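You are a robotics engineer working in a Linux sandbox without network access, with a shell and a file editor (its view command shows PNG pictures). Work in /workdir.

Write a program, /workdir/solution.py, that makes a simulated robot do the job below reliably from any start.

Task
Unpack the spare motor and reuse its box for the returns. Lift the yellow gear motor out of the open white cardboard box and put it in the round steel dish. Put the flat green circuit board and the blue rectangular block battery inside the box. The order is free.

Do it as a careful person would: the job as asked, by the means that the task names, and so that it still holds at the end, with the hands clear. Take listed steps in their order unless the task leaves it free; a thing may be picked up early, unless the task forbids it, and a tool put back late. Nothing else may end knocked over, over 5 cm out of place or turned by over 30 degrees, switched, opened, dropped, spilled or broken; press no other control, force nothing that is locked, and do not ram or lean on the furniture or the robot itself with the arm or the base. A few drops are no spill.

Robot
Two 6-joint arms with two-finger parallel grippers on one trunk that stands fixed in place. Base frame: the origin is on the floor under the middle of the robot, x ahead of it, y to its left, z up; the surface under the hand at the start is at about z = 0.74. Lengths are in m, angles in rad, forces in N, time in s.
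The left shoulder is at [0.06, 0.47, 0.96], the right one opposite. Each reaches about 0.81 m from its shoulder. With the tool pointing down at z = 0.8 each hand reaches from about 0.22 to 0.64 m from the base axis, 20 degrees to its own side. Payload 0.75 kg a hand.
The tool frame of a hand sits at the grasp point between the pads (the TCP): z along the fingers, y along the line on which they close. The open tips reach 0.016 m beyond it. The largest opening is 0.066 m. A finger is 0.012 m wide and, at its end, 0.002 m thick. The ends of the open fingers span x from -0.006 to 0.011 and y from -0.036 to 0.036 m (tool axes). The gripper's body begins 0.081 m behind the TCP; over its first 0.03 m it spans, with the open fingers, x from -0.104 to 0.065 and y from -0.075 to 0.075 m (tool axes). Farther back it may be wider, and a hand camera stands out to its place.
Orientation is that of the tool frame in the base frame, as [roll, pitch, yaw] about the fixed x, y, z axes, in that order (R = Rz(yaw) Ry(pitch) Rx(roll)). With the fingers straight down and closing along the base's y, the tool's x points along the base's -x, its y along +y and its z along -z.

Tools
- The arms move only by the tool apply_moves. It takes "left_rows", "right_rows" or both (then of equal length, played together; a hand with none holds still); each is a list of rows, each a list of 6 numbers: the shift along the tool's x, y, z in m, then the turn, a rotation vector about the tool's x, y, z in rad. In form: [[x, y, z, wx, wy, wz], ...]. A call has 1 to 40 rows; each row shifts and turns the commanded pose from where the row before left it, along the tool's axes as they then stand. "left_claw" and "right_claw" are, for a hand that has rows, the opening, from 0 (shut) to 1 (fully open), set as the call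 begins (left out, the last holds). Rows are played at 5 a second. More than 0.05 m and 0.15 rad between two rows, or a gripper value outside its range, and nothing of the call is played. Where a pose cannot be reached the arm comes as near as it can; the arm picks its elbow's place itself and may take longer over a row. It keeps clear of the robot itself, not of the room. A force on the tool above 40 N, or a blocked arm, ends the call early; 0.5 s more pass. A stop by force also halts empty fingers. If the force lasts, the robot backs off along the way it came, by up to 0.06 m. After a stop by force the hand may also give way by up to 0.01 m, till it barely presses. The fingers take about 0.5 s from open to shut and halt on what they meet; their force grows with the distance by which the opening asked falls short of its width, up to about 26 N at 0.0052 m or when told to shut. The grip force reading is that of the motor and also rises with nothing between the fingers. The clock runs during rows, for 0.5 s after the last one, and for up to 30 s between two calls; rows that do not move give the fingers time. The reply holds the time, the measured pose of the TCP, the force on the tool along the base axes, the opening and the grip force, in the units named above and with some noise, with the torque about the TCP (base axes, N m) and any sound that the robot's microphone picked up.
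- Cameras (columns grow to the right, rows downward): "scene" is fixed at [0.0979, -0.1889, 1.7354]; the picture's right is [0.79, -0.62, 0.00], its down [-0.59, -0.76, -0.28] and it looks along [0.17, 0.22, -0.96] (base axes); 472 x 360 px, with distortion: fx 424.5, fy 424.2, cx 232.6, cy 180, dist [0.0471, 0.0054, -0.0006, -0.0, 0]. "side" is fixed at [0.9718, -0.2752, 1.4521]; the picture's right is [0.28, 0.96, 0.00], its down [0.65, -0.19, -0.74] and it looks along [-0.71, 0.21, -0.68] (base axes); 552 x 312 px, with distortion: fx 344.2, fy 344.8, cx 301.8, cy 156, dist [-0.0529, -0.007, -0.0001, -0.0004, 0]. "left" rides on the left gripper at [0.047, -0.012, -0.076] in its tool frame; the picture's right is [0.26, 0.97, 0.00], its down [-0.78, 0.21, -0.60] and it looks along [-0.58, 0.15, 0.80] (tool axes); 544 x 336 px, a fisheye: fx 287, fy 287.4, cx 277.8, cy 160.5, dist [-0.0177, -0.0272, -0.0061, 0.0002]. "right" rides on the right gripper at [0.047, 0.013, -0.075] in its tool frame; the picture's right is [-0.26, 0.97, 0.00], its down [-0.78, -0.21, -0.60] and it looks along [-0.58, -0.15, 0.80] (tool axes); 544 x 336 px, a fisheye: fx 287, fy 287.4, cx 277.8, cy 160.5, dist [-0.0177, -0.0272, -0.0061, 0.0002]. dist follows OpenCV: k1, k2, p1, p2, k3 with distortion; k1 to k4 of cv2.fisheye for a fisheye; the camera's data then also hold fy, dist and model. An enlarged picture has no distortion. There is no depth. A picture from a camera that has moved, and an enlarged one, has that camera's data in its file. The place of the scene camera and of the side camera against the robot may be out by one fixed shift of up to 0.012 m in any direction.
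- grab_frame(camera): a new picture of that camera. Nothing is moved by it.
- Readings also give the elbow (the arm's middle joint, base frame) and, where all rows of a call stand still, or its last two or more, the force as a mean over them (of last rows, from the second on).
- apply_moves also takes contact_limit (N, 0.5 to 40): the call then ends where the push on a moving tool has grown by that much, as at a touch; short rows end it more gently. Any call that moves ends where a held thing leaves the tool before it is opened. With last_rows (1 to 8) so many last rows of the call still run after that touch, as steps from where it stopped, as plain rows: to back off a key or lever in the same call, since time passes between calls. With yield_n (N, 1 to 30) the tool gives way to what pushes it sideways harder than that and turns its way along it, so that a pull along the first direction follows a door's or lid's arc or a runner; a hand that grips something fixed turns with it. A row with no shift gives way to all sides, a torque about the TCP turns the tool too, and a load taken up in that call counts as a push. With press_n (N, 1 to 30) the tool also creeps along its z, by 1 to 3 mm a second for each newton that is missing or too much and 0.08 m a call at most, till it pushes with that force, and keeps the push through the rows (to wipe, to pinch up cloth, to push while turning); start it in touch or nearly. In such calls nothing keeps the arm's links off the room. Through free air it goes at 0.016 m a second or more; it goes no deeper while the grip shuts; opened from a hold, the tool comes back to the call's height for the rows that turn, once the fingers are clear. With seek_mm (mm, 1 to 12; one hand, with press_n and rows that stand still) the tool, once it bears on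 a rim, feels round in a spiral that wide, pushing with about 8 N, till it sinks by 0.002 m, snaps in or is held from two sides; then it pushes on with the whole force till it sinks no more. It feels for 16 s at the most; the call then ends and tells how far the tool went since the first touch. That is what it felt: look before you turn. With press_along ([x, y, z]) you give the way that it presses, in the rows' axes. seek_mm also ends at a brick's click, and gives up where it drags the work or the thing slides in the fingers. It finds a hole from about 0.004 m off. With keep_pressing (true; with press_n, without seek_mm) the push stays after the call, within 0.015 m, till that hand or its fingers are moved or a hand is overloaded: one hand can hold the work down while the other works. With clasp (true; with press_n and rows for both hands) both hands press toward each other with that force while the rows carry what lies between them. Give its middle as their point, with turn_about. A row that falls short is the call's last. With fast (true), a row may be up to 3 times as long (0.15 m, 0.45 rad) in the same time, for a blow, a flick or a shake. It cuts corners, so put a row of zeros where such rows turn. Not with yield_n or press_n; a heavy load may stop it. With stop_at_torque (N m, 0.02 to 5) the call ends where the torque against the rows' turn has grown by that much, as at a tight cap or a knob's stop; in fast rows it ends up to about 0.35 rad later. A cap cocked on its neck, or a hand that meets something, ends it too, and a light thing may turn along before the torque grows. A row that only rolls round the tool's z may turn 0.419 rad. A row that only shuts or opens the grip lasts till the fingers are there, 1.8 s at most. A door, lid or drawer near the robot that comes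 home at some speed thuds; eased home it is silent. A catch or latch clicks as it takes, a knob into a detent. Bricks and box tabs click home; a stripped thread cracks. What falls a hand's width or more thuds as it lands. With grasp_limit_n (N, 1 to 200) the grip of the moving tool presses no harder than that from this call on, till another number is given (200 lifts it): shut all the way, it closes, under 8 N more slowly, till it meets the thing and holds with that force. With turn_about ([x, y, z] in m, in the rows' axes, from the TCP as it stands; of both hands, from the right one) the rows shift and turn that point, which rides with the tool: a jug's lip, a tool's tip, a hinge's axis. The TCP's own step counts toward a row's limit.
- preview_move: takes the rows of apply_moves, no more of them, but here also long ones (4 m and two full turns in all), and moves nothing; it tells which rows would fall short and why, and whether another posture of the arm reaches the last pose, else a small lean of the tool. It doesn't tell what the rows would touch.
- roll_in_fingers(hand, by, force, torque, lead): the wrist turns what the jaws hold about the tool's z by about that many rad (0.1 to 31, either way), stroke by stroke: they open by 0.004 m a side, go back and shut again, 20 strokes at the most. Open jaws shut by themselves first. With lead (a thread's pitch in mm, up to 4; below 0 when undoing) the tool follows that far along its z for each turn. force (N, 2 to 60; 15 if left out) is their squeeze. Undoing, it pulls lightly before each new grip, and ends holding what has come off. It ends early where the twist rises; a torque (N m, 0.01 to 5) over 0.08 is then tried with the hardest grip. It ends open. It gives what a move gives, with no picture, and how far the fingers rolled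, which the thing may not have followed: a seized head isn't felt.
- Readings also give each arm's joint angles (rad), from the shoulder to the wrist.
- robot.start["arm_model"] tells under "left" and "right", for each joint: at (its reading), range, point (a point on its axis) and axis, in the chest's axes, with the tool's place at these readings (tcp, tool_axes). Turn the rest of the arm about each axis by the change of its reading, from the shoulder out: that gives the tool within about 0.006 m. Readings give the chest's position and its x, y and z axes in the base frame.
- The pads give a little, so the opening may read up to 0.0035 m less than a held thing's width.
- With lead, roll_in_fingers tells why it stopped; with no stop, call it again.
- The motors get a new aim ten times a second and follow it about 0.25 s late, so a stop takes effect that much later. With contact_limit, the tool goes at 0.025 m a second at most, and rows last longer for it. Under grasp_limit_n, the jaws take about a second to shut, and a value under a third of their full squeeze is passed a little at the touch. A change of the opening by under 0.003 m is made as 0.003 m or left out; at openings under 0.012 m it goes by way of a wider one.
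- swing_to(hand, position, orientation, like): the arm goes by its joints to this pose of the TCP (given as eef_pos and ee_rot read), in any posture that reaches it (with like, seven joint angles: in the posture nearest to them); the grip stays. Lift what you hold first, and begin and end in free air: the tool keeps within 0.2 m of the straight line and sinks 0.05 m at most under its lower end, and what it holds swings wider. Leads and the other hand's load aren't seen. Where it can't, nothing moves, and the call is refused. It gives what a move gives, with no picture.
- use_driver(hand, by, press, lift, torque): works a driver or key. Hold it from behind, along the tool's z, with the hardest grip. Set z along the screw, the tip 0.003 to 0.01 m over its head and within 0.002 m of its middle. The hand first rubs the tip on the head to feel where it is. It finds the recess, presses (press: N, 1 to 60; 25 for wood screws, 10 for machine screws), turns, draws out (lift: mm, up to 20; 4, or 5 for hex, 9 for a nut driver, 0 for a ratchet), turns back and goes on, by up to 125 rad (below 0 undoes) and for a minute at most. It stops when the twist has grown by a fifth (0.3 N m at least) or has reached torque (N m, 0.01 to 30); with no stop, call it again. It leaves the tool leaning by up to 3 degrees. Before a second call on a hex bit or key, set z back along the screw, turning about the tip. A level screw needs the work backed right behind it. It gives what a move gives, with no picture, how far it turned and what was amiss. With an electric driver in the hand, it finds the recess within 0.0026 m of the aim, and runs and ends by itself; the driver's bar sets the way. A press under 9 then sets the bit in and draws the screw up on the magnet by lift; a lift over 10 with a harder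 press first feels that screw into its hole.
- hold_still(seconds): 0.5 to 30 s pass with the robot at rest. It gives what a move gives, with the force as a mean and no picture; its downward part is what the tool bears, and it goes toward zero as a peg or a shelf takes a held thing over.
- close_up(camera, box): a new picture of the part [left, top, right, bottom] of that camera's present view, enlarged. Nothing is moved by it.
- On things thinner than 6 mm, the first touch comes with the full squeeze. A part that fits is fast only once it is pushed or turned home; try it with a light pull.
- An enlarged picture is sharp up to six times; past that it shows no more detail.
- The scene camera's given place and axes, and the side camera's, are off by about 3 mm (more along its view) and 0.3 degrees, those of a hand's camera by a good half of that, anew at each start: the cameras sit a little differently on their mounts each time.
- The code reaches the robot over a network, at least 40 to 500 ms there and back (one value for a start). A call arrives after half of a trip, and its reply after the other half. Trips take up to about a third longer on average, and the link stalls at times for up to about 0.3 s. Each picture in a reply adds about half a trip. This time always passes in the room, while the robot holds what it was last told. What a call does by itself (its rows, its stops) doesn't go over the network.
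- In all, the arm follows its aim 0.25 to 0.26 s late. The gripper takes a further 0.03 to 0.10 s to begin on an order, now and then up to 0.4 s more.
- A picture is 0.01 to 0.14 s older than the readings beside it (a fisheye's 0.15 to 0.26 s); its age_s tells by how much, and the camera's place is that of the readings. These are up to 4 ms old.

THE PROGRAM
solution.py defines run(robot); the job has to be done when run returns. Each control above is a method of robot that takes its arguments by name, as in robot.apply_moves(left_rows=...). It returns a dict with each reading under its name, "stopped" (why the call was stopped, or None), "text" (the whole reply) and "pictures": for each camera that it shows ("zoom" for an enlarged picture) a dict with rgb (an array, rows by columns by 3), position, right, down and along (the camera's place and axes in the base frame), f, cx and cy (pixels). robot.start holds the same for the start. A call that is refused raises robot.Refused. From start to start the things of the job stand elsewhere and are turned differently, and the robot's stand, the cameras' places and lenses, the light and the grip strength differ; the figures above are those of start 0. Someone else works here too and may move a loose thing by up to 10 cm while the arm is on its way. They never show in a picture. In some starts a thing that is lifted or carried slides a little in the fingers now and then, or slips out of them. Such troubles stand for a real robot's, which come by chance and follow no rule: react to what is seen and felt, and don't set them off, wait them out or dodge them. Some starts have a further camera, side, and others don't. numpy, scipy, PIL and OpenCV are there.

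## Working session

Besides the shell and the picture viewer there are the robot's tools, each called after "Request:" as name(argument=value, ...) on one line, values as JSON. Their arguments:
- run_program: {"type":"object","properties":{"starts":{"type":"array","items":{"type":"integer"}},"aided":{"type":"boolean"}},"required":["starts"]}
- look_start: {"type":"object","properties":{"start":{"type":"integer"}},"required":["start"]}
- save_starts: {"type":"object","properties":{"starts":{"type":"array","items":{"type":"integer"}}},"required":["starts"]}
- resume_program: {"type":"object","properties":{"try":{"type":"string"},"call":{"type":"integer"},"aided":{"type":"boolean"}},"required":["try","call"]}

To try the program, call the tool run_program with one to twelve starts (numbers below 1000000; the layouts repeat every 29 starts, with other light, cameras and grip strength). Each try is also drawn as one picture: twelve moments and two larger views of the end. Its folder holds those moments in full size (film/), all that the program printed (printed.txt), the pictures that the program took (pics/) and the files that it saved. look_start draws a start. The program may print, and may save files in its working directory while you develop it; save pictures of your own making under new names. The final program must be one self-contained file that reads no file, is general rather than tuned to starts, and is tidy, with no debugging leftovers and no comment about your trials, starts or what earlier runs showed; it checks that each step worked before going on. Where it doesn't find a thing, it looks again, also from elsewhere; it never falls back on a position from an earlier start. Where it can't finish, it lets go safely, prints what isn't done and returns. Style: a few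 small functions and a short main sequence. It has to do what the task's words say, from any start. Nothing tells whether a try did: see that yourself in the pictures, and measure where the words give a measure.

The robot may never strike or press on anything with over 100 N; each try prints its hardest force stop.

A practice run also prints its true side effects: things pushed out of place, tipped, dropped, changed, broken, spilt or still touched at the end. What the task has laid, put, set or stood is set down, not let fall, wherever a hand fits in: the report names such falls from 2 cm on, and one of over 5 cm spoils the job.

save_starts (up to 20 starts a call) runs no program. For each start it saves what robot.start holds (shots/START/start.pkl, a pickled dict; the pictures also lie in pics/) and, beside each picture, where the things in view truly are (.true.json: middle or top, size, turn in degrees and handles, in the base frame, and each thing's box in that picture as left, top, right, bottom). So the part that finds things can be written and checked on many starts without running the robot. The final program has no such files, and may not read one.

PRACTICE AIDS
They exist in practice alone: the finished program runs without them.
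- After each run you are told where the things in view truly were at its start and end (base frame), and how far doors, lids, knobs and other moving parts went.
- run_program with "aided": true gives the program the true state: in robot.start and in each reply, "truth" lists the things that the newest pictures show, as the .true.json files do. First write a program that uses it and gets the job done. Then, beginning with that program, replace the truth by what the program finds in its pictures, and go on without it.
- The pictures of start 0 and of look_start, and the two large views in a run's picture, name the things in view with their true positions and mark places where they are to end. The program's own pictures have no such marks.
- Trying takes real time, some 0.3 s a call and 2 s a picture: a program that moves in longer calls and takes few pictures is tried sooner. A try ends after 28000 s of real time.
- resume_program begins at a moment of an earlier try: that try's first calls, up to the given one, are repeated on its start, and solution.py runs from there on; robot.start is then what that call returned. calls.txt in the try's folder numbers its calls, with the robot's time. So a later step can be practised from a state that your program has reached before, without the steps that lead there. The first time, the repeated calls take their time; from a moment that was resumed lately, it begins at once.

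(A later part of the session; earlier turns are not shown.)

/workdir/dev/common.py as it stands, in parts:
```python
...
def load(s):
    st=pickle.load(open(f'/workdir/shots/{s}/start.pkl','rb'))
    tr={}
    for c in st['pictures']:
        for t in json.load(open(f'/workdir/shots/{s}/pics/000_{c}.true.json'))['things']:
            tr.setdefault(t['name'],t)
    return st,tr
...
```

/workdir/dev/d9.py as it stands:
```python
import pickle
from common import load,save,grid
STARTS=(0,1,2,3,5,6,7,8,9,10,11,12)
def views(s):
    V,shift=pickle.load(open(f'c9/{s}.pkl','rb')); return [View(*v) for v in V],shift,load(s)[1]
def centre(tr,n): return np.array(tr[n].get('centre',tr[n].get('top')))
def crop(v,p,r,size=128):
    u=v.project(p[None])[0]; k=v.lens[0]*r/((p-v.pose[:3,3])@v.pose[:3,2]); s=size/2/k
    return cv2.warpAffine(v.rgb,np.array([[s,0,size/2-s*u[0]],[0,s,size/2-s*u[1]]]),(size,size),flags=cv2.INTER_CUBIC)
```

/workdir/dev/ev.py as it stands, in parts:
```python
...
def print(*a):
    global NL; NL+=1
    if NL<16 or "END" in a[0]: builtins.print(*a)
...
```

```bash
cd /workdir/dev; cat p5_act.py; cat rec.py ev.py t7.py
```

```text
# ---------------------------------------------------------------- moving near things

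CARRY = TABLE + BOX.size[2] + 0.025  # the level that fingers and loads stay above between places


def backed(arm, hand, height):
    """The hand drawn back along its fingers till the TCP is at this height."""
    return arm.leaning(hand @ frame((0, 0, (height - hand[2, 3]) / hand[2, 2])))


def above(arm, hand, level, aside=(0, 0)):
    """The hand shifted aside, and drawn back till its fingers and their load clear the level."""
    hand = hand @ frame((*aside, 0))
    return backed(arm, hand, level + hand[2, 3] - apply(hand, np.concatenate(arm.solids()))[:, 2].min())


def heights(start, end, stride):
    return np.linspace(start, end, int(abs(end - start) / stride) + 2)[1:]


def rise(arm):
    """Straight up off whatever the hand touches, then back along the fingers."""
    top = above(arm, arm.pose, CARRY)[2, 3]
    if arm.pose[2, 3] < top - 0.012:
        clear = arm.leaning(nudged(arm.pose, np.r_[UP * 0.025, 0, 0, 0]))
        arm.take_up_slack()
        arm.move(clear, still=0)
        for height in heights(clear[2, 3], max(top, clear[2, 3]), 0.04):
            arm.step(backed(arm, clear, height), still=0)


def lower(arm, hand, early):
    """Along the fingers to the pose, in short steps; the way may end so much earlier."""
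    arm.move(backed(arm, hand, arm.pose[2, 3] - 0.005), 0.004)
    for height in heights(arm.pose[2, 3], hand[2, 3] + 0.004, 0.014):
        arm.move(backed(arm, hand, height), 0.008, still=1)
        if arm.pose[2, 3] - height > 0.008:
            if arm.pose[2, 3] - hand[2, 3] > early:
                raise Trouble("something is in the hand's way")
            return
    arm.step(hand)


def alike(a, b):
    return np.linalg.norm(twist_between(a, b) / ([0.025] * 3 + [0.4] * 3)) < 1


def check(view, *things):
    for thing in filter(None, things):
        if not follow(view, thing):
            thing.missed_at.append(thing.pose[:3, 3])
            raise Trouble(f"the {thing.name} doesn't show where it was")


def close_in(bench, arm, thing, hand, plan):
    """Brings the empty hand just over the thing. After each look at it, plan gives the pose to go to."""
    bench.make_way(arm)
    level = high = CARRY + 0.025
    for _ in range(5):
        arm.move(above(arm, hand, level, (0.015, 0)), width=0.066)
        check(arm.look(bench.table), thing.holder, thing)
        before, hand = hand, plan(hand)
        if not alike(before, hand):
            rise(arm)
            level = high
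        elif level == high:
            level = TABLE + (thing.holder or thing).bulk()[:, 2].max() + 0.028
        else:
            return hand
    raise Trouble(f"the {thing.name} doesn't stay in its place")


# ---------------------------------------------------------------- the steps of the job

HOPELESS = 40  # the cost of a pose that isn't worth trying
DETOUR = 6     # the cost of handling a thing once more


def pick(bench, arm, thing, grasp):
    def plan(hand):
        cost, grasp = best_grasp(bench, arm, thing, 0 if hand[:3, 1] @ thing.pose[:3, 1] > 0 else np.pi)
        dbg('  grasp', round(cost, 1), grasp[:3, 3])  #D
        if cost > HOPELESS:
            raise Trouble(f"the {thing.name} can't be grasped from here")
        return thing.pose @ grasp
    hand = close_in(bench, arm, thing, thing.pose @ grasp, plan)
    arm.grip(opening(thing, thing.holder))
    lower(arm, hand, max(0.003, thing.size[2] - 0.034))
    hand = hand @ frame((np.linalg.inv(hand) @ arm.pose)[:3, 3] * (1, 0, 1))
    arm.grip(0)
    dbg('  gripped', thing.name, arm.width)  #D
    if not -0.006 < arm.width - thing.size[1] < 0.008:
        arm.grip(opening(thing, thing.holder))
        raise Trouble(f"the fingers missed the {thing.name}")
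    arm.load, arm.hold = thing, np.linalg.inv(hand) @ thing.pose
    thing.pose = thing.holder = None
    rise(arm)


def set_down(arm, hand, holder):
    lower(arm, hand, 0.025)
    thing, arm.load = arm.load, None
    arm.grip(opening(thing, holder))
    rise(arm)


def set_aside(bench, arm, taker):
    thing, hand = arm.load, best_relay(bench, arm, taker, arm.load)
    arm.move(above(arm, hand, CARRY))
    arm.move(above(arm, hand, TABLE + 0.04))
    arm.look(bench.table)
    set_down(arm, hand, None)
    thing.pose = hand @ arm.hold


def best_taker(bench, thing):
    """The arm that could best deliver the thing if it held it from straight above, after the cost of that."""
    hold = np.linalg.inv(grasps(thing, np.zeros(5)))
    return min(((best_delivery(bench, arm, thing, hold, JOBS[thing])[0], arm) for arm in bench.arms), key=lambda way: way[0])


def deliver(bench, arm):
    """Sets the arm's load down in its holder, or on the way where it can be taken better."""
    thing, holder = arm.load, JOBS[arm.load]
    least, taker = best_taker(bench, thing)
    cost, hand = best_delivery(bench, arm, thing, arm.hold, holder)
    dbg('  deliver', thing.name, round(cost, 1), 'ideal', round(least, 1), taker.side, 'lean', round(np.degrees(np.arccos(-hand[2, 2]))), hand[:3, 3])  #D
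    if cost > least + DETOUR:
        return set_aside(bench, arm, taker)
    arm.move(min((above(arm, holder.pose @ hand, CARRY, (0.03, side)) for side in (-0.06, 0.06)), key=arm.distance))
    check(arm.look(bench.table), holder)
    hand = holder.pose @ hand
    arm.step(above(arm, hand, CARRY))
    set_down(arm, hand, holder)
    arm.move(above(arm, hand, CARRY + 0.025, (0.025, 0)), width=0.066)
    if not shows_inside(arm.look(bench.table), thing, holder):
        raise Trouble(f"the {thing.name} doesn't show in the {holder.name}")
    thing.holder = holder


def turn_board(bench, arm, angle):
    """Turns the board toward the angle where it lies, with both fingertips pressed on it."""
    sweep, width = np.clip(1.2 * angle, -0.7, 0.7), 0.044
    outward = heading(BOARD.pose[:3, 3] - arm.shoulder)
    tilts = np.arange(0, 0.8, 0.02)

    def plan(_):
        hands = frame(BOARD.pose[:3, 3]) @ tips_at(width, BOARD.legs + BOARD.size[2], 0, 0, outward - sweep / 2, tilts, 0)
        return hands[np.argmin(hand_cost(bench, arm, hands, BOARD, None) + (tilts / 0.45) ** 2)]
    hand = close_in(bench, arm, BOARD, plan(None), plan)
    arm.grip(width)
    lower(arm, hand, 0.005)
    push = dict(press_n=8, press_along=(-arm.pose[2, :3]).tolist())
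    arm.play([], 6, **push)
    pivot = arm.read_pose @ frame(PAD)
    pull = -0.012 * np.r_[np.cos(outward), np.sin(outward), 0]
    arm.play([nudged(pivot, np.r_[pull, UP * sweep] * part) @ frame(-PAD) for part in np.linspace(0.1, 1, 10)], **push)
    rise(arm)
    arm.move(above(arm, hand, CARRY, (0.015, 0)), width=0.066)
    check(arm.look(bench.table), BOARD)


def ways_to_fetch(bench, thing):
    """Cost, arm and grasp of each way; and by what angle the thing would have to be turned first."""
    least = best_taker(bench, thing)[0]
    for arm in bench.arms:
        outward = heading(thing.pose[:3, 3] - arm.shoulder) - heading(thing.pose[:3, 0])
        for yaw, free in [(0, False), (np.pi, False)] + [(outward, True)] * (thing is BOARD and not thing.holder):
            cost, grasp = best_grasp(bench, arm, thing, yaw, *[1.5] * free)
            angle = wrap(heading(grasp[:3, 1]) - np.pi / 2, np.pi) * free
            if cost < HOPELESS:
                hold = np.linalg.inv(frame(turn=-UP * angle) @ grasp)
                onward = min(best_delivery(bench, arm, thing, hold, JOBS[thing])[0], least + DETOUR)
                repeats = sum(other is arm and alike(hand, thing.pose @ grasp) for other, hand in bench.tried)
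                yield cost + onward + 4 * free + 3 * repeats, arm, grasp, angle


def advance(bench, thing):
    """Takes the thing one step on its way to its holder."""
    arm = next((arm for arm in bench.arms if arm.load is thing), None)
    for needed in [JOBS[thing]] + [thing] * (arm is None):
        if needed.pose is None:
            raise Trouble(f"the {needed.name} can't be found")
    if arm is None:
        ways = sorted(ways_to_fetch(bench, thing), key=lambda way: way[0])
        dbg('ways', thing.name, [(round(w[0], 1), w[1].side, round(np.degrees(w[3]))) for w in ways])  #D
        if not ways:
            raise Trouble(f"the {thing.name} can't be reached")
        _, arm, grasp, angle = ways[0]
        bench.tried.append((arm, thing.pose @ grasp))
        if abs(angle) > 0.1:
            return turn_board(bench, arm, angle)
        pick(bench, arm, thing, grasp)
    deliver(bench, arm)


# ---------------------------------------------------------------- the whole job

TOUR = ((0.30, 0.30, 0.95, 0.7), (0.33, 0.14, 0.93, -2.0), (0.40, 0.17, 0.93, -0.6))  # x, y, z, yaw of the left hand


def undone():
    return [thing for thing, holder in JOBS.items() if thing.holder is not holder]


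class Bench:
    """The arms, and maps of the wood's grain and of the clutter."""

    def __init__(self, robot):
        self.robot, self.arms = robot, [Arm(robot, side) for side in ("left", "right")]
        self.table = self.clutter = None
        self.tried = []  # the arm and the hand's pose of each grasp so far

    def make_way(self, worker=None):
        """Takes the other arms off to their sides."""
        for arm in self.arms:
            x, y, z = (0.24, 0.65, 0.905) if arm.load else (0.25, 1.0, 1.08)
            place = hand_pose((x, y * arm.shoulder[1], z), 0)
            if arm is not worker and arm.miss(place) > 0.05:
                if not arm.load and arm.width < 0.035:
                    arm.grip(0.04)
                rise(arm)
                arm.step(place, width=None if arm.load else 0.066)

    def lookouts(self, arm):
        """Poses from which the hand camera sees over the bench and into the holders."""
        side = np.sign(arm.shoulder[1])
        for x, y, z, yaw in TOUR:
            yield hand_pose((x, y * side, z), yaw * side)
        for holder in (BOX, DISH):
            if holder.pose is not None:
                outward = holder.pose[:3, 3] - arm.shoulder
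                if np.hypot(*outward[:2]) < 0.65:
                    yield above(arm, hand_pose(holder.pose[:3, 3], heading(outward)), CARRY + 0.04, (0.035, 0))

    def survey(self, thing):
        """Finds the things with the scene camera, and with the hand cameras where that isn't enough."""
        self.make_way()
        scene = scene_view(self.robot)
        wanted = THINGS if self.table is None else [BOX, DISH] + [thing] * all(arm.load is not thing for arm in self.arms)
        self.table = grain(scene)[0]
        missing = [other for other in wanted if not search(scene, other)]
        for arm in self.arms:
            for pose in self.lookouts(arm):
                if not arm.load and (missing or arm.looks < 3):
                    self.make_way(arm)
                    arm.step(pose)
                    view = arm.look(self.table)
                    missing = [other for other in missing if not search(view, other)]
        self.clutter = clutter_map(scene)


def search(view, thing):
    """Looks for the thing anywhere in the view, and returns whether it shows."""
    thing.pose, thing.holder, holder = None, None, JOBS.get(thing)
    if not locate(view, thing) and holder and holder.pose is not None and shows_inside(view, thing, holder):
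        thing.holder = holder
    return thing.pose is not None or thing.holder is not None


def work_on(bench, thing, steps=10):
    """Advances the thing till it is in its holder; after any trouble, the bench is surveyed anew."""
    for step in range(steps):
        try:
            if bench.clutter is None:
                bench.survey(thing)
            if thing in undone() and step < steps - 2:
                advance(bench, thing)
            for arm in bench.arms:
                if arm.load and step >= steps - 2:
                    set_aside(bench, arm, arm)
        except (Trouble, bench.robot.Refused) as trouble:
            print(f"Looking again: {trouble}.")
            dbg("TROUBLE", len(_LOG) - 1, trouble)  #D
            bench.clutter = None


def run(robot):
    bench = Bench(robot)
    for thing in JOBS:
        work_on(bench, thing)
    bench.make_way()
    for thing in undone():
        print(f"Not done: the {thing.name} isn't in the {JOBS[thing].name}.")


# ---- development recorder
import pickle as _pk, time as _tm
np.set_printoptions(precision=4, suppress=True, linewidth=170)
_LOG = []; _F = None
def dbg(*a):
    a = [str(x).replace('np.float64', '').replace('np.', '') for x in a]
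    global _F
    _F = _F or open('dbg.txt', 'w'); print(*a, file=_F); _F.flush()
class _Rec:
    def __init__(s, r): s.r = r; s.start = r.start; s.Refused = r.Refused; _LOG.append(('start', {}, r.start))
    def __getattr__(s, n):
        def f(**k):
            out = getattr(s.r, n)(**k); _LOG.append((n, k, out))
            odd = [l for l in out['text'].split('\n') if n == 'apply_moves' and not l.startswith(('left_', 'right_', 't:', 'chest', 'left joints', 'right joints'))]
            if odd or out['stopped']: dbg('  call', len(_LOG) - 1, out['stopped'], odd)
            return out
        return f
_NAMES = {'box': 'spares box', 'dish': 'steel parts dish', 'circuit board': 'blinker kit board', 'motor': 'gear motor', 'battery': 'block battery'}
def _truth(name):
    tr = _LOG[-1][2].get('truth') or []
    if isinstance(tr, dict): tr = tr.get('things', [])
    return next((t for t in tr if t['name'] == _NAMES[name]), None)
def compare(thing):
    t = next((x for n, k, o in _LOG[:-10:-1] for x in (o.get('truth') or []) if x['name'] == _NAMES[thing.name]), None)
    if t and thing.pose is not None:
        dbg('      err', thing.name, ((thing.pose[:2, 3] - t['centre'][:2]) * 1e3).round(1), round(np.degrees(wrap(heading(thing.pose[:3, 0]) - np.radians(t['yaw']), np.pi / 2))), 'true', t['centre'], t['yaw'], t['tilt'])
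_run = run
def run(robot):
    t = _tm.time()
    try: _run(_Rec(robot))
    finally:
        dbg('real time', round(_tm.time() - t), 'calls', len(_LOG)); _pk.dump(_LOG, open('log.pkl', 'wb'))
"""events of aided runs: slides in the fingers, things moved by others"""
import sys,pickle,glob,numpy as np
from scipy.spatial.transform import Rotation as R
N={'gear motor':'motor','blinker kit board':'board','block battery':'batt','spares box':'box','steel parts dish':'dish'}
import builtins
def print(*a):
    global NL; NL+=1
    if NL<16 or "END" in a[0]: builtins.print(*a)
for d in sorted(glob.glob('../runs/'+sys.argv[1]+'*')):
    NL=0; L=pickle.load(open(d+'/log.pkl','rb')); print(d.split('/')[-1],len(L)); last={}; held=None; line=''
    for i,(n,k,o) in enumerate(L):
        tr={N[t['name']]:t for t in o.get('truth',[]) if t['name'] in N}
        if 't' not in o: continue
        side='left' if 'left_rows' in k else 'right'
        p=np.array(o[side+'_eef_pos']); Rm=R.from_euler('xyz',o[side+'_ee_rot']).as_matrix(); w=o[side+'_grip_width']; f=o[side+'_finger_force']
        now=min((m for m in('motor','board','batt') if m in tr and (f>8 or m==held and k.get(side+'_claw') is None) and w>.008 and np.linalg.norm(tr[m]['centre']-p)<.05),key=lambda m:np.linalg.norm(tr[m]['centre']-p),default=None)
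        if now:
            rel=Rm.T@(np.array(tr[now]['centre'])-p)*1e3
            if now!=held: line='  hold %s@%d w%.1f f%.0f rel%s:'%(now,i,w*1e3,f,rel.round(0)); r0=rel; t0=o['t']
            elif np.linalg.norm((rel-r0)*(.5,.5,1))>1.8: line+=' %d:%s t%s'%(i,rel.round(0),tr[now].get('tilt')); r0=rel
        elif held: print(line,'end %d %.0fs'%(i,o['t']-t0),'SLIP' if w<.008 or o['stopped'] else '')
        for m,t in tr.items():
            if m in last and m not in(now,held):
                dd=np.linalg.norm(np.array(t['centre'])-last[m][0]['centre']); dy=(t.get('yaw',0)-last[m][0].get('yaw',0)+180)%360-180
                if dd>.004 or abs(dy)>6: print('  moved',m,'calls',last[m][1],i,'by %.0fmm %.0fdeg'%(dd*1e3,dy),'to',t['centre'],t.get('tilt'),'hand %.0f>%.0fmm'%(last[m][2]*1e3,np.linalg.norm(p-last[m][0]['centre'])*1e3))
            last[m]=(t,i,np.linalg.norm(p-t['centre']))
        held=now
    print('  END',{m:(t[0]['centre'],t[0].get('tilt')) for m,t in last.items()})
import sys,pickle,glob,time
exec(open('p1_see.py').read()+open('p2_find.py').read()+open('d9.py').read())
def dbg(*a): pass
BY={t.name:t for t in THINGS}; rng=np.random.default_rng(1)
shifts=np.mgrid[-.1:.101:.0025,-.1:.101:.0025,0:1].reshape(3,-1).T; shifts=shifts[(np.hypot(*shifts.T[:2])>.009)&(np.hypot(*shifts.T[:2])<.105)]
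def test(view,th,P):
    v,Q=fit_rim(view,th,P,(0,0),.0025); return v,rim_score(view,th)(frame(shifts)@P).max()
for f in sorted(g for p in sys.argv[1:] for g in glob.glob('ds/%s*.pkl'%p)):
    V,C=pickle.load(open(f,'rb')); out=[]
    for c in C:
        if c['fn']!='follow_rim' or ('016_start16' in f and c['i']==109): continue
        th=BY[c['thing']]; P=c['state'][th.name][0]; view=View(*V[c['i']]); v,o=test(view,th,P); neg=[]
        for j in range(4):
            an=rng.uniform(0,7) if j else heading(P[:3,0])+np.pi/2*rng.integers(4); r=rng.uniform(.015,.09); neg.append(test(view,th,nudged(P,np.r_[r*np.cos(an),r*np.sin(an),0,0,0,0])))
        w=max(neg,key=lambda n:n[0]-n[1]); out.append('%d%s %.2f>%.2f[%.2f>%.2f]'%(c['i'],th.name[0],v,o,*w))
    print(f[3:-4],' '.join(out))
```

```bash
cd /workdir/runs; ls | tail -12; sed -n '/ways circuit/,$p' 016_start8/dbg.txt | cut -c1-170 | head -70; cat ../dev/t6.py
```

```text
013_start0
013_start12
013_start2
013_start4
014_start12
015_start12
016_start12
016_start13
016_start14
016_start16
016_start26
016_start8
ways circuit board [((12.8), 'right', 70), ((36.4), 'right', 0), ((38.1), 'left', -24)]
      67 left to [0.25 0.47 1.08] miss [-3.9  2.3 -2.8 -1.2  0.6  0.5] [0.7, -2.2, -9.9] 0.066 0.375
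      68 right to [ 0.48  -0.097  0.905] miss [ 5.7 -8.6  4.2 -1.1 -0.8 -0.6] [-9.1, -11.7, 3.3] 0.066 0.459
   look 69 right True [-1.1  0.3 -0.8 -0.   0.2  0.4]
   locate circuit board [((0.82), [0.62, -0.056], None), ((0.21), [0.63, 0.074], None)]
      err circuit board [-1.4  6.3] -1 true [0.621, -0.062, 0.746] 163.0 0
      70 right to [ 0.572 -0.07   0.796] miss [-1.5  5.1  1.5  0.3 -0.1  0.4] [-14.8, -15.3, 5.6] 0.066 0.536
   look 71 right True [-0.1  0.3 -1.2 -0.2  0.1 -0.1]
   locate circuit board [((0.87), [0.62, -0.055], None)]
      err circuit board [-0.6  6.7] -1 true [0.621, -0.062, 0.746] 163.0 0
      73 right to [ 0.596 -0.063  0.791] miss [ 0.5  0.8  0.3 -0.  -0.1 -0.3] [-17.2, -16.7, 5.7] 0.0439 0.558
      74 right to [ 0.604 -0.06   0.781] miss [-0.8  0.4 -1.2  0.1  0.3  0. ] [-18.4, -16.4, 6.4] 0.0439 0.566
      75 right to [ 0.611 -0.058  0.772] miss [ 0.1  0.3  1.1  0.1 -0.2  0.2] [-19.7, -17.4, 5.0] 0.0439 0.573
      76 right to [ 0.614 -0.057  0.768] miss [ 0.5  1.1  0.7  0.1 -0.3  0.1] [-19.6, -18.3, 6.4] 0.0439 0.577
      80 right to [ 0.625 -0.066  0.794] miss [ -5.2  -2.6 -24.8  -1.5   1.4   0.7] [21.5, 13.3, -10.8] 0.0439 0.562
      81 right to [ 0.625 -0.066  0.794] miss [-1.3 -0.3 -2.6 -0.3  0.3  0.5] [22.5, 13.6, -8.9] 0.0439 0.562
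      82 right to [ 0.607 -0.089  0.823] miss [-0.1  0.2  0.6 -0.   0.  -0. ] [19.9, 12.0, -7.5] 0.0439 0.534
      83 right to [ 0.589 -0.113  0.851] miss [ 1.6  1.4  2.3  0.2 -0.2 -0.3] [18.0, 10.3, -6.3] 0.0439 0.508
      84 right to [ 0.571 -0.136  0.88 ] miss [ 2.1 -1.   2.6  0.3 -0.2  0.1] [15.5, 8.7, -8.0] 0.0439 0.483
      85 right to [ 0.505 -0.089  0.88 ] miss [-3.4 -6.4 -1.2 -0.9  0.1 -0.4] [0.4, -2.6, -6.9] 0.066 0.479
   look 86 right True [-0.1 -0.3  0.2  0.   0.   0. ]
   locate circuit board [((0.87), [0.624, -0.062], None), ((0.16), [0.628, 0.075], None)]
      err circuit board [-1.4  6.4] 1 true [0.625, -0.068, 0.746] -174.0 0
ways circuit board [((10.8), 'right', 0), ((14.4), 'right', 40), ((30.2), 'right', 0)]
      87 right to [ 0.469 -0.089  0.905] miss [ 2.   2.5  0.9  0.4 -0.6 -0.1] [12.2, 13.8, -4.8] 0.066 0.47
   look 88 right True [ 0.1  0.3  0.  -0.  -0.1 -0. ]
   locate circuit board [((0.87), [0.623, -0.062], None), ((0.22), [0.63, 0.071], None)]
      err circuit board [-1.6  6.4] 0 true [0.625, -0.068, 0.746] -174.0 0
  grasp 6.4 [0.0145 0.0005 0.0164]
      89 right to [ 0.557 -0.072  0.796] miss [-2.   3.5 18.6  0.8 -0.8  0.3] [-13.3, -12.8, 5.1] 0.066 0.531
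      90 right to [ 0.557 -0.072  0.796] miss [-0.2  0.3 -0.  -0.1  0.   0.1] [-14.4, -14.0, 5.6] 0.066 0.531
   look 91 right True [-0.  -0.1 -0.5 -0.   0.1  0. ]
   locate circuit board [((0.84), [0.623, -0.061], None)]
      err circuit board [-1.6  6.5] 1 true [0.625, -0.068, 0.746] -174.0 0
  grasp 6.4 [-0.0144 -0.0005  0.0164]
      93 right to [ 0.581 -0.068  0.791] miss [-1.3  0.  -0.3  0.3 -0.2 -0.1] [-15.9, -15.1, 5.1] 0.066 0.551
      94 right to [ 0.589 -0.067  0.78 ] miss [ 0.3  0.8  0.2  0.  -0.1  0.1] [-17.5, -16.2, 5.3] 0.066 0.559
      95 right to [ 0.598 -0.066  0.77 ] miss [ 0.6  0.6  0.4 -0.1  0.5 -0.1] [-16.3, -14.3, 6.0] 0.066 0.566
      96 right to [ 0.606 -0.064  0.76 ] miss [ 0.7  0.5 -0.1 -0.2 -0.   0. ] [-19.6, -18.6, 7.6] 0.066 0.574
      97 right to [ 0.609 -0.064  0.756] miss [ 0.4  1.2  2.5 -0.  -0.1  0.2] [-20.1, -17.8, 8.4] 0.066 0.577
  gripped circuit board 0.049
      100 right to [ 0.611 -0.064  0.784] miss [ 1.5  0.6 -2.3  0.1 -0.2 -0.1] [20.5, 20.6, -10.5] 0.049 0.576
      101 right to [ 0.584 -0.068  0.816] miss [ 3.  -3.2 -0.  -0.4 -0.  -0.3] [19.3, 18.9, -7.7] 0.049 0.553
      102 right to [ 0.557 -0.073  0.849] miss [-0.2  1.1  1.3  0.2 -0.3  0.1] [16.7, 15.5, -7.1] 0.049 0.532
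      103 right to [ 0.53  -0.077  0.881] miss [ 1.1 -1.6  1.6  0.2 -0.4  0.1] [15.4, 14.8, -4.8] 0.049 0.514
  deliver circuit board 4.1 ideal 0.2 right lean 11 [-0.     -0.0024  0.0414]
      104 right to [ 0.395 -0.09   0.902] miss [-6.1  0.3  1.4 -0.3  0.7  0.4] [-0.8, -0.1, -8.8] 0.049 0.511
   look 105 right True [ 1.2  0.   0.8  0.2 -0.1 -0.1]
   rim box 0.55 [-2.4  5.5  0.4]
      err box [-1.2  6.3] 0 true [0.318, -0.06, 0.788] -160.0 0
      106 right to [ 0.326 -0.078  0.902] miss [ 4.9  0.2  2.2  0.2 -0.6 -0.2] [9.7, 11.3, -3.0] 0.049 0.475
      107 right to [ 0.326 -0.077  0.899] miss [ 0.2 -0.   2.5 -0.1 -0.3 -0.2] [9.3, 11.5, -1.3] 0.049 0.475
      108 right to [ 0.325 -0.075  0.888] miss [ 1.   0.3  9.6  0.9 -0.7 -0. ] [6.0, 6.8, 2.3] 0.049 0.473
      109 right to [ 0.325 -0.075  0.888] miss [-0.6  1.2  5.1  0.6 -0.4 -0. ] [-2.7, -4.4, 2.6] 0.049 0.473
      110 right to [ 0.324 -0.073  0.876] miss [ 0.   0.4  2.   0.2 -0.3  0.1] [0.9, 0.9, 5.1] 0.049 0.471
      111 right to [ 0.323 -0.071  0.863] miss [ 0.3 -0.4  0.5 -0.1  0.3 -0.1] [1.7, 0.1, 5.2] 0.049 0.47
      112 right to [ 0.322 -0.068  0.85 ] miss [-0.7  0.3 -1.7  0.2  0.1  0.1] [0.9, -0.5, 4.2] 0.049 0.468
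      113 right to [ 0.321 -0.066  0.837] miss [ 0.2  0.4  1.4  0.1 -0.3 -0. ] [3.2, 1.4, 5.8] 0.049 0.467
      114 right to [ 0.321 -0.064  0.824] miss [ 0.4 -1.4 -1.5 -0.5 -0.  -0. ] [-0.7, -2.2, 5.1] 0.049 0.467
      115 right to [ 0.32  -0.061  0.811] miss [-0.1 -0.1  0.2  0.1  0.2  0.2] [-0.1, -1.2, 5.1] 0.049 0.467
      116 right to [ 0.319 -0.059  0.798] miss [-0.3 -0.3 -0.9 -0.1  0.   0.1] [-0.5, -2.6, 4.5] 0.049 0.467
      117 right to [ 0.318 -0.057  0.785] miss [-0.9 -1.3  0.1 -0.3 -0.1  0.1] [-4.6, -8.4, 5.0] 0.049 0.468
      118 right to [ 0.318 -0.056  0.781] miss [-1.8  0.2 -0.4 -0.1  0.4  0.2] [-8.1, -11.1, 5.6] 0.049 0.468
      121 right to [ 0.317 -0.054  0.806] miss [-1.4 -0.9 -3.4 -0.1  0.1  0.4] [-1.0, -0.9, -9.9] 0.052 0.47
      122 right to [ 0.32  -0.061  0.843] miss [-2.6  1.1  1.7  0.2 -0.1 -0.1] [-0.4, 0.9, -9.4] 0.052 0.47
      123 right to [ 0.322 -0.068  0.879] miss [-0.1  0.4 -0.   0.   0.  -0.1] [0.3, 0.7, -8.1] 0.052 0.474
      124 right to [ 0.336 -0.102  0.904] miss [ 4.4  1.3  5.7  0.5 -0.4 -0.1] [11.1, 14.5, -4.1] 0.0526 0.464
   look 125 right False [0. 0. 0. 0. 0. 0.]
   inside circuit board 0.0
TROUBLE 125 the circuit board doesn't show in the box
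"""planner on the true layouts (clutter from the start picture when c9 has it)"""
import sys,time
src=''.join(open(f).read() for f in('p1_see.py','p2_find.py','p3_arm.py','p4_plan.py','p5_act.py','d9.py')); exec(src)
def dbg(*a): pass
def compare(t): pass
class B: pass
def desc(arm,h): return 's%.3f t%2.0f'%(arm.stretch(h),np.degrees(np.arccos(-h[2,2])))
N={BOX:'spares box',DISH:'steel parts dish',BOARD:'blinker kit board',MOTOR:'gear motor',BATTERY:'block battery'}
for s in map(int,sys.argv[1:]):
    st,tr=load(s); R=B(); R.start=st; b=Bench(R)
    for t,n in N.items():
        x=tr.get(n) or tr['parts dish' if t is DISH else 'spares box']; c=x.get('centre',x.get('top'))
        t.pose=standing(np.array([c[0],c[1],np.radians(x['yaw']+90*(t is MOTOR))]),TABLE+.014*(t is MOTOR)); t.holder=BOX if t is MOTOR else None
    b.clutter=clutter_map(views(s)[0][0]) if s in STARTS else np.zeros((175,310),np.float32)
    o=[]
    for th in JOBS:
        w=sorted(ways_to_fetch(b,th),key=lambda w:w[0])
        if not w: o.append('NONE'); continue
        c,a,g,an=w[0]; d,p=best_delivery(b,a,th,np.linalg.inv(frame(turn=-UP*an)@g),JOBS[th])
        o.append('%s %4.1f %s %s%s > %4.1f %s n%d'%(th.name[-5:],c,a.side[0],desc(a,th.pose@g),' turn%d'%np.degrees(an) if an else '',d,desc(a,JOBS[th].pose@p),sum(x[0]<c+6 for x in w)))
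        th.pose=None; th.holder=JOBS[th]
    print('%2d'%s,' | '.join(o),flush=True)
```

```bash
cd /workdir/runs; sed -n '116,124p' 016_start8/calls.txt | cut -c1-200; cd ../dev
cat > ../solution.py <<'E'
def run(robot):
    z=[[0.0]*6]
    def show(tag,r):
        tr={t['name']:t for t in r.get('truth',[])}
        print(tag, r['right_grip_width'], r['right_finger_force'], r['right_eef_pos'], [(n[-5:],tr[n].get('centre')) for n in ('spares box','blinker kit board') if n in tr], r['stopped'])
    show('start',robot.start)
    show('open',robot.apply_moves(right_rows=z*3,right_claw=0.0508/0.066))
    show('wait',robot.apply_moves(right_rows=z*2))
    for i in range(3):
        show('up',robot.apply_moves(right_rows=[[0,0,-0.012,0,0,0]]+z))
    for i in range(3):
        show('up',robot.apply_moves(right_rows=[[0,0,-0.03,0,0,0]]+z))
    show('end',robot.grab_frame(camera='right'))
E
```

```text
116 172.3 s apply_moves
117 173.4 s apply_moves
118 174.6 s apply_moves
119 176.3 s apply_moves
120 177.2 s apply_moves
121 178.0 s apply_moves
122 179.0 s apply_moves
123 180.0 s apply_moves
124 181.4 s apply_moves
```

Request:
resume_program(try="016_start8", call=118, aided=true)

```text
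start 8: the program crashed; ended at 183 s after 9 calls; force stops 0; side effects: none; picture: runs/017_start8/film.png
truly, at the start (base frame, m): gear motor middle [0.317, -0.064, 0.766], turned -161.0 degrees; parts dish top [0.287, 0.143, 0.754], turned 69.0 degrees; blinker kit board middle [0.621, -0.062, 0.746], turned 163.0 degrees; spares box middle [0.32, -0.065, 0.788], turned -161.0 degrees; block battery middle [0.411, -0.326, 0.764], turned -106.0 degrees; steel parts dish middle [0.287, 0.143, 0.761], turned 69.0 degrees; motor axle middle [0.299, -0.049, 0.763], turned to -0.0 degrees (shut 0.0, open 360.0); soldering iron middle [0.506, 0.136, 0.78], turned -90.0 degrees; foam pad middle [0.32, -0.065, 0.748], turned -161.0 degrees; iron stand middle [0.505, 0.122, 0.763], turned -90.0 degrees; tin of brass wool middle [0.59, 0.115, 0.755], turned -90.0 degrees; green rechargeable cell middle [0.496, -0.1, 0.748], turned -90.0 degrees; orange rechargeable cell middle [0.511, -0.1, 0.748], turned -90.0 degrees; black test lead plug middle [0.56, -0.38, 0.779], turned -90.0 degrees; blue rechargeable cell middle [0.526, -0.1, 0.748], turned -90.0 degrees; red test lead plug middle [0.56, -0.41, 0.779], turned -90.0 degrees
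truly, at the end (base frame, m): gear motor middle [0.28, 0.152, 0.766], turned -136.0 degrees; parts dish top [0.287, 0.143, 0.754], turned 69.0 degrees; blinker kit board middle [0.31, -0.06, 0.755], turned -70.0 degrees; spares box middle [0.317, -0.061, 0.788], turned -160.0 degrees; block battery middle [0.411, -0.326, 0.764], turned -106.0 degrees; foam pad middle [0.316, -0.063, 0.748], turned -157.0 degrees; green rechargeable cell middle [0.496, -0.1, 0.748], turned -90.0 degrees; orange rechargeable cell middle [0.511, -0.1, 0.748], turned -90.0 degrees; cell tray middle [0.52, -0.1, 0.744], turned -90.0 degrees; blue rechargeable cell middle [0.526, -0.1, 0.748], turned -90.0 degrees; red probe middle [0.478, -0.215, 0.745], turned -90.0 degrees; steel parts dish middle [0.287, 0.143, 0.761], turned 69.0 degrees; purple rechargeable cell middle [0.541, -0.1, 0.748], turned -90.0 degrees; black probe middle [0.52, -0.215, 0.745], turned -90.0 degrees; soldering iron middle [0.506, 0.136, 0.78], turned -90.0 degrees; iron stand middle [0.505, 0.122, 0.763], turned -90.0 degrees
truly, parts that move: motor axle turns from 0 (shut) to 360 (open) degrees: -0 at the start, -0 to -0 on the way, -0 at the end; meter dial turns from 0 (shut) to 270 (open) degrees: 0 at the start, 0 to 0 on the way, 0 at the end; tester power key slides from 0 (shut) to 2 (open) mm: -0 at the start, -0 to -0 on the way, -0 at the end
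start 0.049 32.3 [0.3174, -0.0632, 0.7763] [('s box', [0.318, -0.059, 0.788]), ('board', [0.315, -0.055, 0.763])] None
open 0.0496 0.1 [0.318, -0.0621, 0.7759] [('s box', [0.318, -0.059, 0.788]), ('board', [0.312, -0.059, 0.755])] None
wait 0.0496 0.0 [0.318, -0.062, 0.7758] [('s box', [0.318, -0.059, 0.788]), ('board', [0.312, -0.059, 0.755])] None
up 0.0496 0.0 [0.3162, -0.065, 0.7757] [('s box', [0.318, -0.06, 0.788]), ('board', [0.311, -0.059, 0.755])] None
up 0.0496 0.1 [0.3151, -0.068, 0.7817] [('s box', [0.317, -0.061, 0.788]), ('board', [0.31, -0.06, 0.755])] None
up 0.0496 0.1 [0.3149, -0.0687, 0.7931] [('s box', [0.317, -0.061, 0.788]), ('board', [0.31, -0.06, 0.755])] None
up 0.0496 0.0 [0.3163, -0.0742, 0.822] [('s box', [0.317, -0.061, 0.788]), ('board', [0.31, -0.06, 0.755])] None
up 0.0496 0.0 [0.3195, -0.0768, 0.8515] [('s box', [0.317, -0.061, 0.788]), ('board', [0.31, -0.06, 0.755])] None
up 0.0496 0.1 [0.3228, -0.0805, 0.882] [('s box', [0.317, -0.061, 0.788]), ('board', [0.31, -0.06, 0.755])] None
Traceback (most recent call last):
  File "solution.py", line 13, in run
    show('end',robot.grab_frame(camera='right'))
    ~~~~^^^^^^^^^^^^^^^^^^^^^^^^^^^^^^^^^^^^^^^^
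  File "solution.py", line 5, in show
    print(tag, r['right_grip_width'], r['right_finger_force'], r['right_eef_pos'], [(n[-5:],tr[n].get('centre')) for n in ('spares box','blinker kit board') if n in tr], r['stopped'])
               ~^^^^^^^^^^^^^^^^^^^^
KeyError: 'right_grip_width'
```

```bash
cd /workdir/dev
cat > ../solution.py <<'E'
def run(robot):
    z=[[0.0]*6]
    def show(tag,r):
        tr={t['name']:t for t in r.get('truth',[])}
        print(tag, r['right_grip_width'], r['right_finger_force'], r['right_eef_pos'][2], [tr[n].get('centre') for n in ('spares box','blinker kit board') if n in tr], r['stopped'])
    show('open',robot.apply_moves(right_rows=z*3,right_claw=0.0514/0.066))
    show('wait',robot.apply_moves(right_rows=z*2))
    show('up',robot.apply_moves(right_rows=[[0,0,-0.045,0,0,0]]+z))
    show('up',robot.apply_moves(right_rows=[[0,0,-0.03,0,0,0]]*3+z))
    for w in (0.044,0.0455,0.0475,0.049,0.052,0.0508,0.0495,0.054,0.0508,0.047,0.0508):
        r=robot.apply_moves(right_rows=z*3,right_claw=w/0.066); print(w,r['right_grip_width'],end=' | ')
E
python3 - <<'E'
import pickle
for r in ('016_start8','016_start12','016_start13','016_start14','016_start26'):
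    L=pickle.load(open('/workdir/runs/%s/log.pkl'%r,'rb')); o=[]
    for i,(n,k,x) in enumerate(L):
        for s in('left','right'):
            if abs(k.get(s+'_claw',0)*.066-.052)<1e-4: o.append((i,L[i-1][2].get(s+'_grip_width'),x[s+'_grip_width'],x[s+'_finger_force'],L[i+1][2][s+'_grip_width']))
    print(r,o)
E
```

```text
016_start8 [(119, 0.049, 0.052, 0.1, 0.052)]
016_start12 [(188, 0.0486, 0.0518, 0.1, 0.0518)]
016_start13 [(136, 0.049, 0.0515, 0.1, 0.0518)]
016_start14 [(159, 0.0491, 0.0517, 0.1, 0.0519)]
016_start26 [(238, 0.049, 0.0519, 0.1, 0.0519)]
```

Request:
resume_program(try="016_start8", call=118, aided=true)

```text
start 8: the program ran to its end; ended at 194 s after 15 calls; force stops 0; side effects: none; picture: runs/018_start8/film.png
truly, at the start (base frame, m): gear motor middle [0.317, -0.064, 0.766], turned -161.0 degrees; parts dish top [0.287, 0.143, 0.754], turned 69.0 degrees; blinker kit board middle [0.621, -0.062, 0.746], turned 163.0 degrees; spares box middle [0.32, -0.065, 0.788], turned -161.0 degrees; block battery middle [0.411, -0.326, 0.764], turned -106.0 degrees; steel parts dish middle [0.287, 0.143, 0.761], turned 69.0 degrees; motor axle middle [0.299, -0.049, 0.763], turned to -0.0 degrees (shut 0.0, open 360.0); soldering iron middle [0.506, 0.136, 0.78], turned -90.0 degrees; foam pad middle [0.32, -0.065, 0.748], turned -161.0 degrees; iron stand middle [0.505, 0.122, 0.763], turned -90.0 degrees; tin of brass wool middle [0.59, 0.115, 0.755], turned -90.0 degrees; green rechargeable cell middle [0.496, -0.1, 0.748], turned -90.0 degrees; orange rechargeable cell middle [0.511, -0.1, 0.748], turned -90.0 degrees; black test lead plug middle [0.56, -0.38, 0.779], turned -90.0 degrees; blue rechargeable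 cell middle [0.526, -0.1, 0.748], turned -90.0 degrees; red test lead plug middle [0.56, -0.41, 0.779], turned -90.0 degrees
truly, at the end (base frame, m): gear motor middle [0.28, 0.152, 0.766], turned -136.0 degrees; parts dish top [0.287, 0.143, 0.754], turned 69.0 degrees; blinker kit board middle [0.309, -0.06, 0.755], turned -70.0 degrees; spares box middle [0.317, -0.06, 0.788], turned -160.0 degrees; block battery middle [0.411, -0.326, 0.764], turned -106.0 degrees; green rechargeable cell middle [0.496, -0.1, 0.748], turned -90.0 degrees; orange rechargeable cell middle [0.511, -0.1, 0.748], turned -90.0 degrees; cell tray middle [0.52, -0.1, 0.744], turned -90.0 degrees; blue rechargeable cell middle [0.526, -0.1, 0.748], turned -90.0 degrees; steel parts dish middle [0.287, 0.143, 0.761], turned 69.0 degrees; red probe middle [0.478, -0.215, 0.745], turned -90.0 degrees; purple rechargeable cell middle [0.541, -0.1, 0.748], turned -90.0 degrees; black probe middle [0.52, -0.215, 0.745], turned -90.0 degrees; soldering iron middle [0.506, 0.136, 0.78], turned -90.0 degrees; iron stand middle [0.505, 0.122, 0.763], turned -90.0 degrees; chip carrier foam middle [0.625, -0.145, 0.744], turned -90.0 degrees
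truly, parts that move: motor axle turns from 0 (shut) to 360 (open) degrees: -0 at the start, -0 to -0 on the way, -0 at the end
open 0.0496 0.1 0.7759 [[0.318, -0.059, 0.788], [0.312, -0.059, 0.755]] None
wait 0.0496 0.0 0.7758 [[0.318, -0.059, 0.788], [0.312, -0.059, 0.755]] None
up 0.0496 0.0 0.8002 [[0.317, -0.06, 0.788], [0.309, -0.06, 0.755]] None
up 0.0496 0.0 0.8893 [[0.317, -0.06, 0.788], [0.309, -0.06, 0.755]] None
0.044 0.0437 | 0.0455 0.0466 | 0.0475 0.0466 | 0.049 0.0496 | 0.052 0.0526 | 0.0508 0.0496 | 0.0495 0.0496 | 0.054 0.0537 | 0.0508 0.0507 | 0.047 0.0466 | 0.0508 0.0507 |
```

```bash
cd /workdir/dev
cat > ../solution.py <<'E'
def run(robot):
    z=[[0.0]*6]
    def show(tag,r):
        tr={t['name']:t for t in r.get('truth',[])}
        print(tag, r['right_grip_width'], r['right_finger_force'], r['right_eef_pos'][2], [tr[n].get('centre') for n in ('spares box','blinker kit board') if n in tr], r['stopped'])
    for w in (0.0545,0.0508,0.0545,0.0503,0.053,0.0496,0.0545,0.0508):
        show(w,robot.apply_moves(right_rows=z*3,right_claw=w/0.066))
    show('up',robot.apply_moves(right_rows=[[0,0,-0.045,0,0,0]]+z))
    show('up',robot.apply_moves(right_rows=[[0,0,-0.03,0,0,0]]*3+z))
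E
```

```text
(no output)
```

Request:
resume_program(try="016_start8", call=118, aided=true)

```text
start 8: the program ran to its end; ended at 189 s after 10 calls; force stops 0; side effects: none; picture: runs/019_start8/film.png
truly, at the start (base frame, m): gear motor middle [0.317, -0.064, 0.766], turned -161.0 degrees; parts dish top [0.287, 0.143, 0.754], turned 69.0 degrees; blinker kit board middle [0.621, -0.062, 0.746], turned 163.0 degrees; spares box middle [0.32, -0.065, 0.788], turned -161.0 degrees; block battery middle [0.411, -0.326, 0.764], turned -106.0 degrees; steel parts dish middle [0.287, 0.143, 0.761], turned 69.0 degrees; motor axle middle [0.299, -0.049, 0.763], turned to -0.0 degrees (shut 0.0, open 360.0); soldering iron middle [0.506, 0.136, 0.78], turned -90.0 degrees; foam pad middle [0.32, -0.065, 0.748], turned -161.0 degrees; iron stand middle [0.505, 0.122, 0.763], turned -90.0 degrees; tin of brass wool middle [0.59, 0.115, 0.755], turned -90.0 degrees; green rechargeable cell middle [0.496, -0.1, 0.748], turned -90.0 degrees; orange rechargeable cell middle [0.511, -0.1, 0.748], turned -90.0 degrees; black test lead plug middle [0.56, -0.38, 0.779], turned -90.0 degrees; blue rechargeable cell middle [0.526, -0.1, 0.748], turned -90.0 degrees; red test lead plug middle [0.56, -0.41, 0.779], turned -90.0 degrees
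truly, at the end (base frame, m): gear motor middle [0.28, 0.152, 0.766], turned -136.0 degrees; parts dish top [0.287, 0.143, 0.754], turned 69.0 degrees; blinker kit board middle [0.307, -0.061, 0.755], turned -68.0 degrees; spares box middle [0.317, -0.06, 0.788], turned -160.0 degrees; block battery middle [0.411, -0.326, 0.764], turned -106.0 degrees; green rechargeable cell middle [0.496, -0.1, 0.748], turned -90.0 degrees; orange rechargeable cell middle [0.511, -0.1, 0.748], turned -90.0 degrees; cell tray middle [0.52, -0.1, 0.744], turned -90.0 degrees; blue rechargeable cell middle [0.526, -0.1, 0.748], turned -90.0 degrees; steel parts dish middle [0.287, 0.143, 0.761], turned 69.0 degrees; red probe middle [0.478, -0.215, 0.745], turned -90.0 degrees; purple rechargeable cell middle [0.541, -0.1, 0.748], turned -90.0 degrees; black probe middle [0.52, -0.215, 0.745], turned -90.0 degrees; soldering iron middle [0.506, 0.136, 0.78], turned -90.0 degrees; iron stand middle [0.505, 0.122, 0.763], turned -90.0 degrees; chip carrier foam middle [0.625, -0.145, 0.744], turned -90.0 degrees
truly, parts that move: motor axle turns from 0 (shut) to 360 (open) degrees: -0 at the start, -0 to -0 on the way, -0 at the end
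0.0545 0.052 0.0 0.7763 [[0.318, -0.059, 0.789], [0.312, -0.059, 0.756]] None
0.0508 0.049 0.0 0.7758 [[0.319, -0.059, 0.788], [0.312, -0.059, 0.755]] None
0.0545 0.052 0.0 0.7757 [[0.319, -0.059, 0.789], [0.311, -0.059, 0.756]] None
0.0503 0.049 0.2 0.7743 [[0.319, -0.059, 0.788], [0.311, -0.059, 0.755]] None
0.053 0.0519 0.1 0.7743 [[0.318, -0.059, 0.789], [0.31, -0.059, 0.755]] None
0.0496 0.0479 0.0 0.7741 [[0.319, -0.058, 0.788], [0.31, -0.059, 0.755]] None
0.0545 0.0519 0.1 0.7741 [[0.318, -0.059, 0.789], [0.309, -0.06, 0.755]] None
0.0508 0.0488 0.0 0.774 [[0.318, -0.059, 0.788], [0.309, -0.06, 0.755]] None
up 0.0517 0.0 0.8014 [[0.317, -0.06, 0.788], [0.307, -0.061, 0.755]] None
up 0.0517 0.1 0.8892 [[0.317, -0.06, 0.788], [0.307, -0.061, 0.755]] None
```

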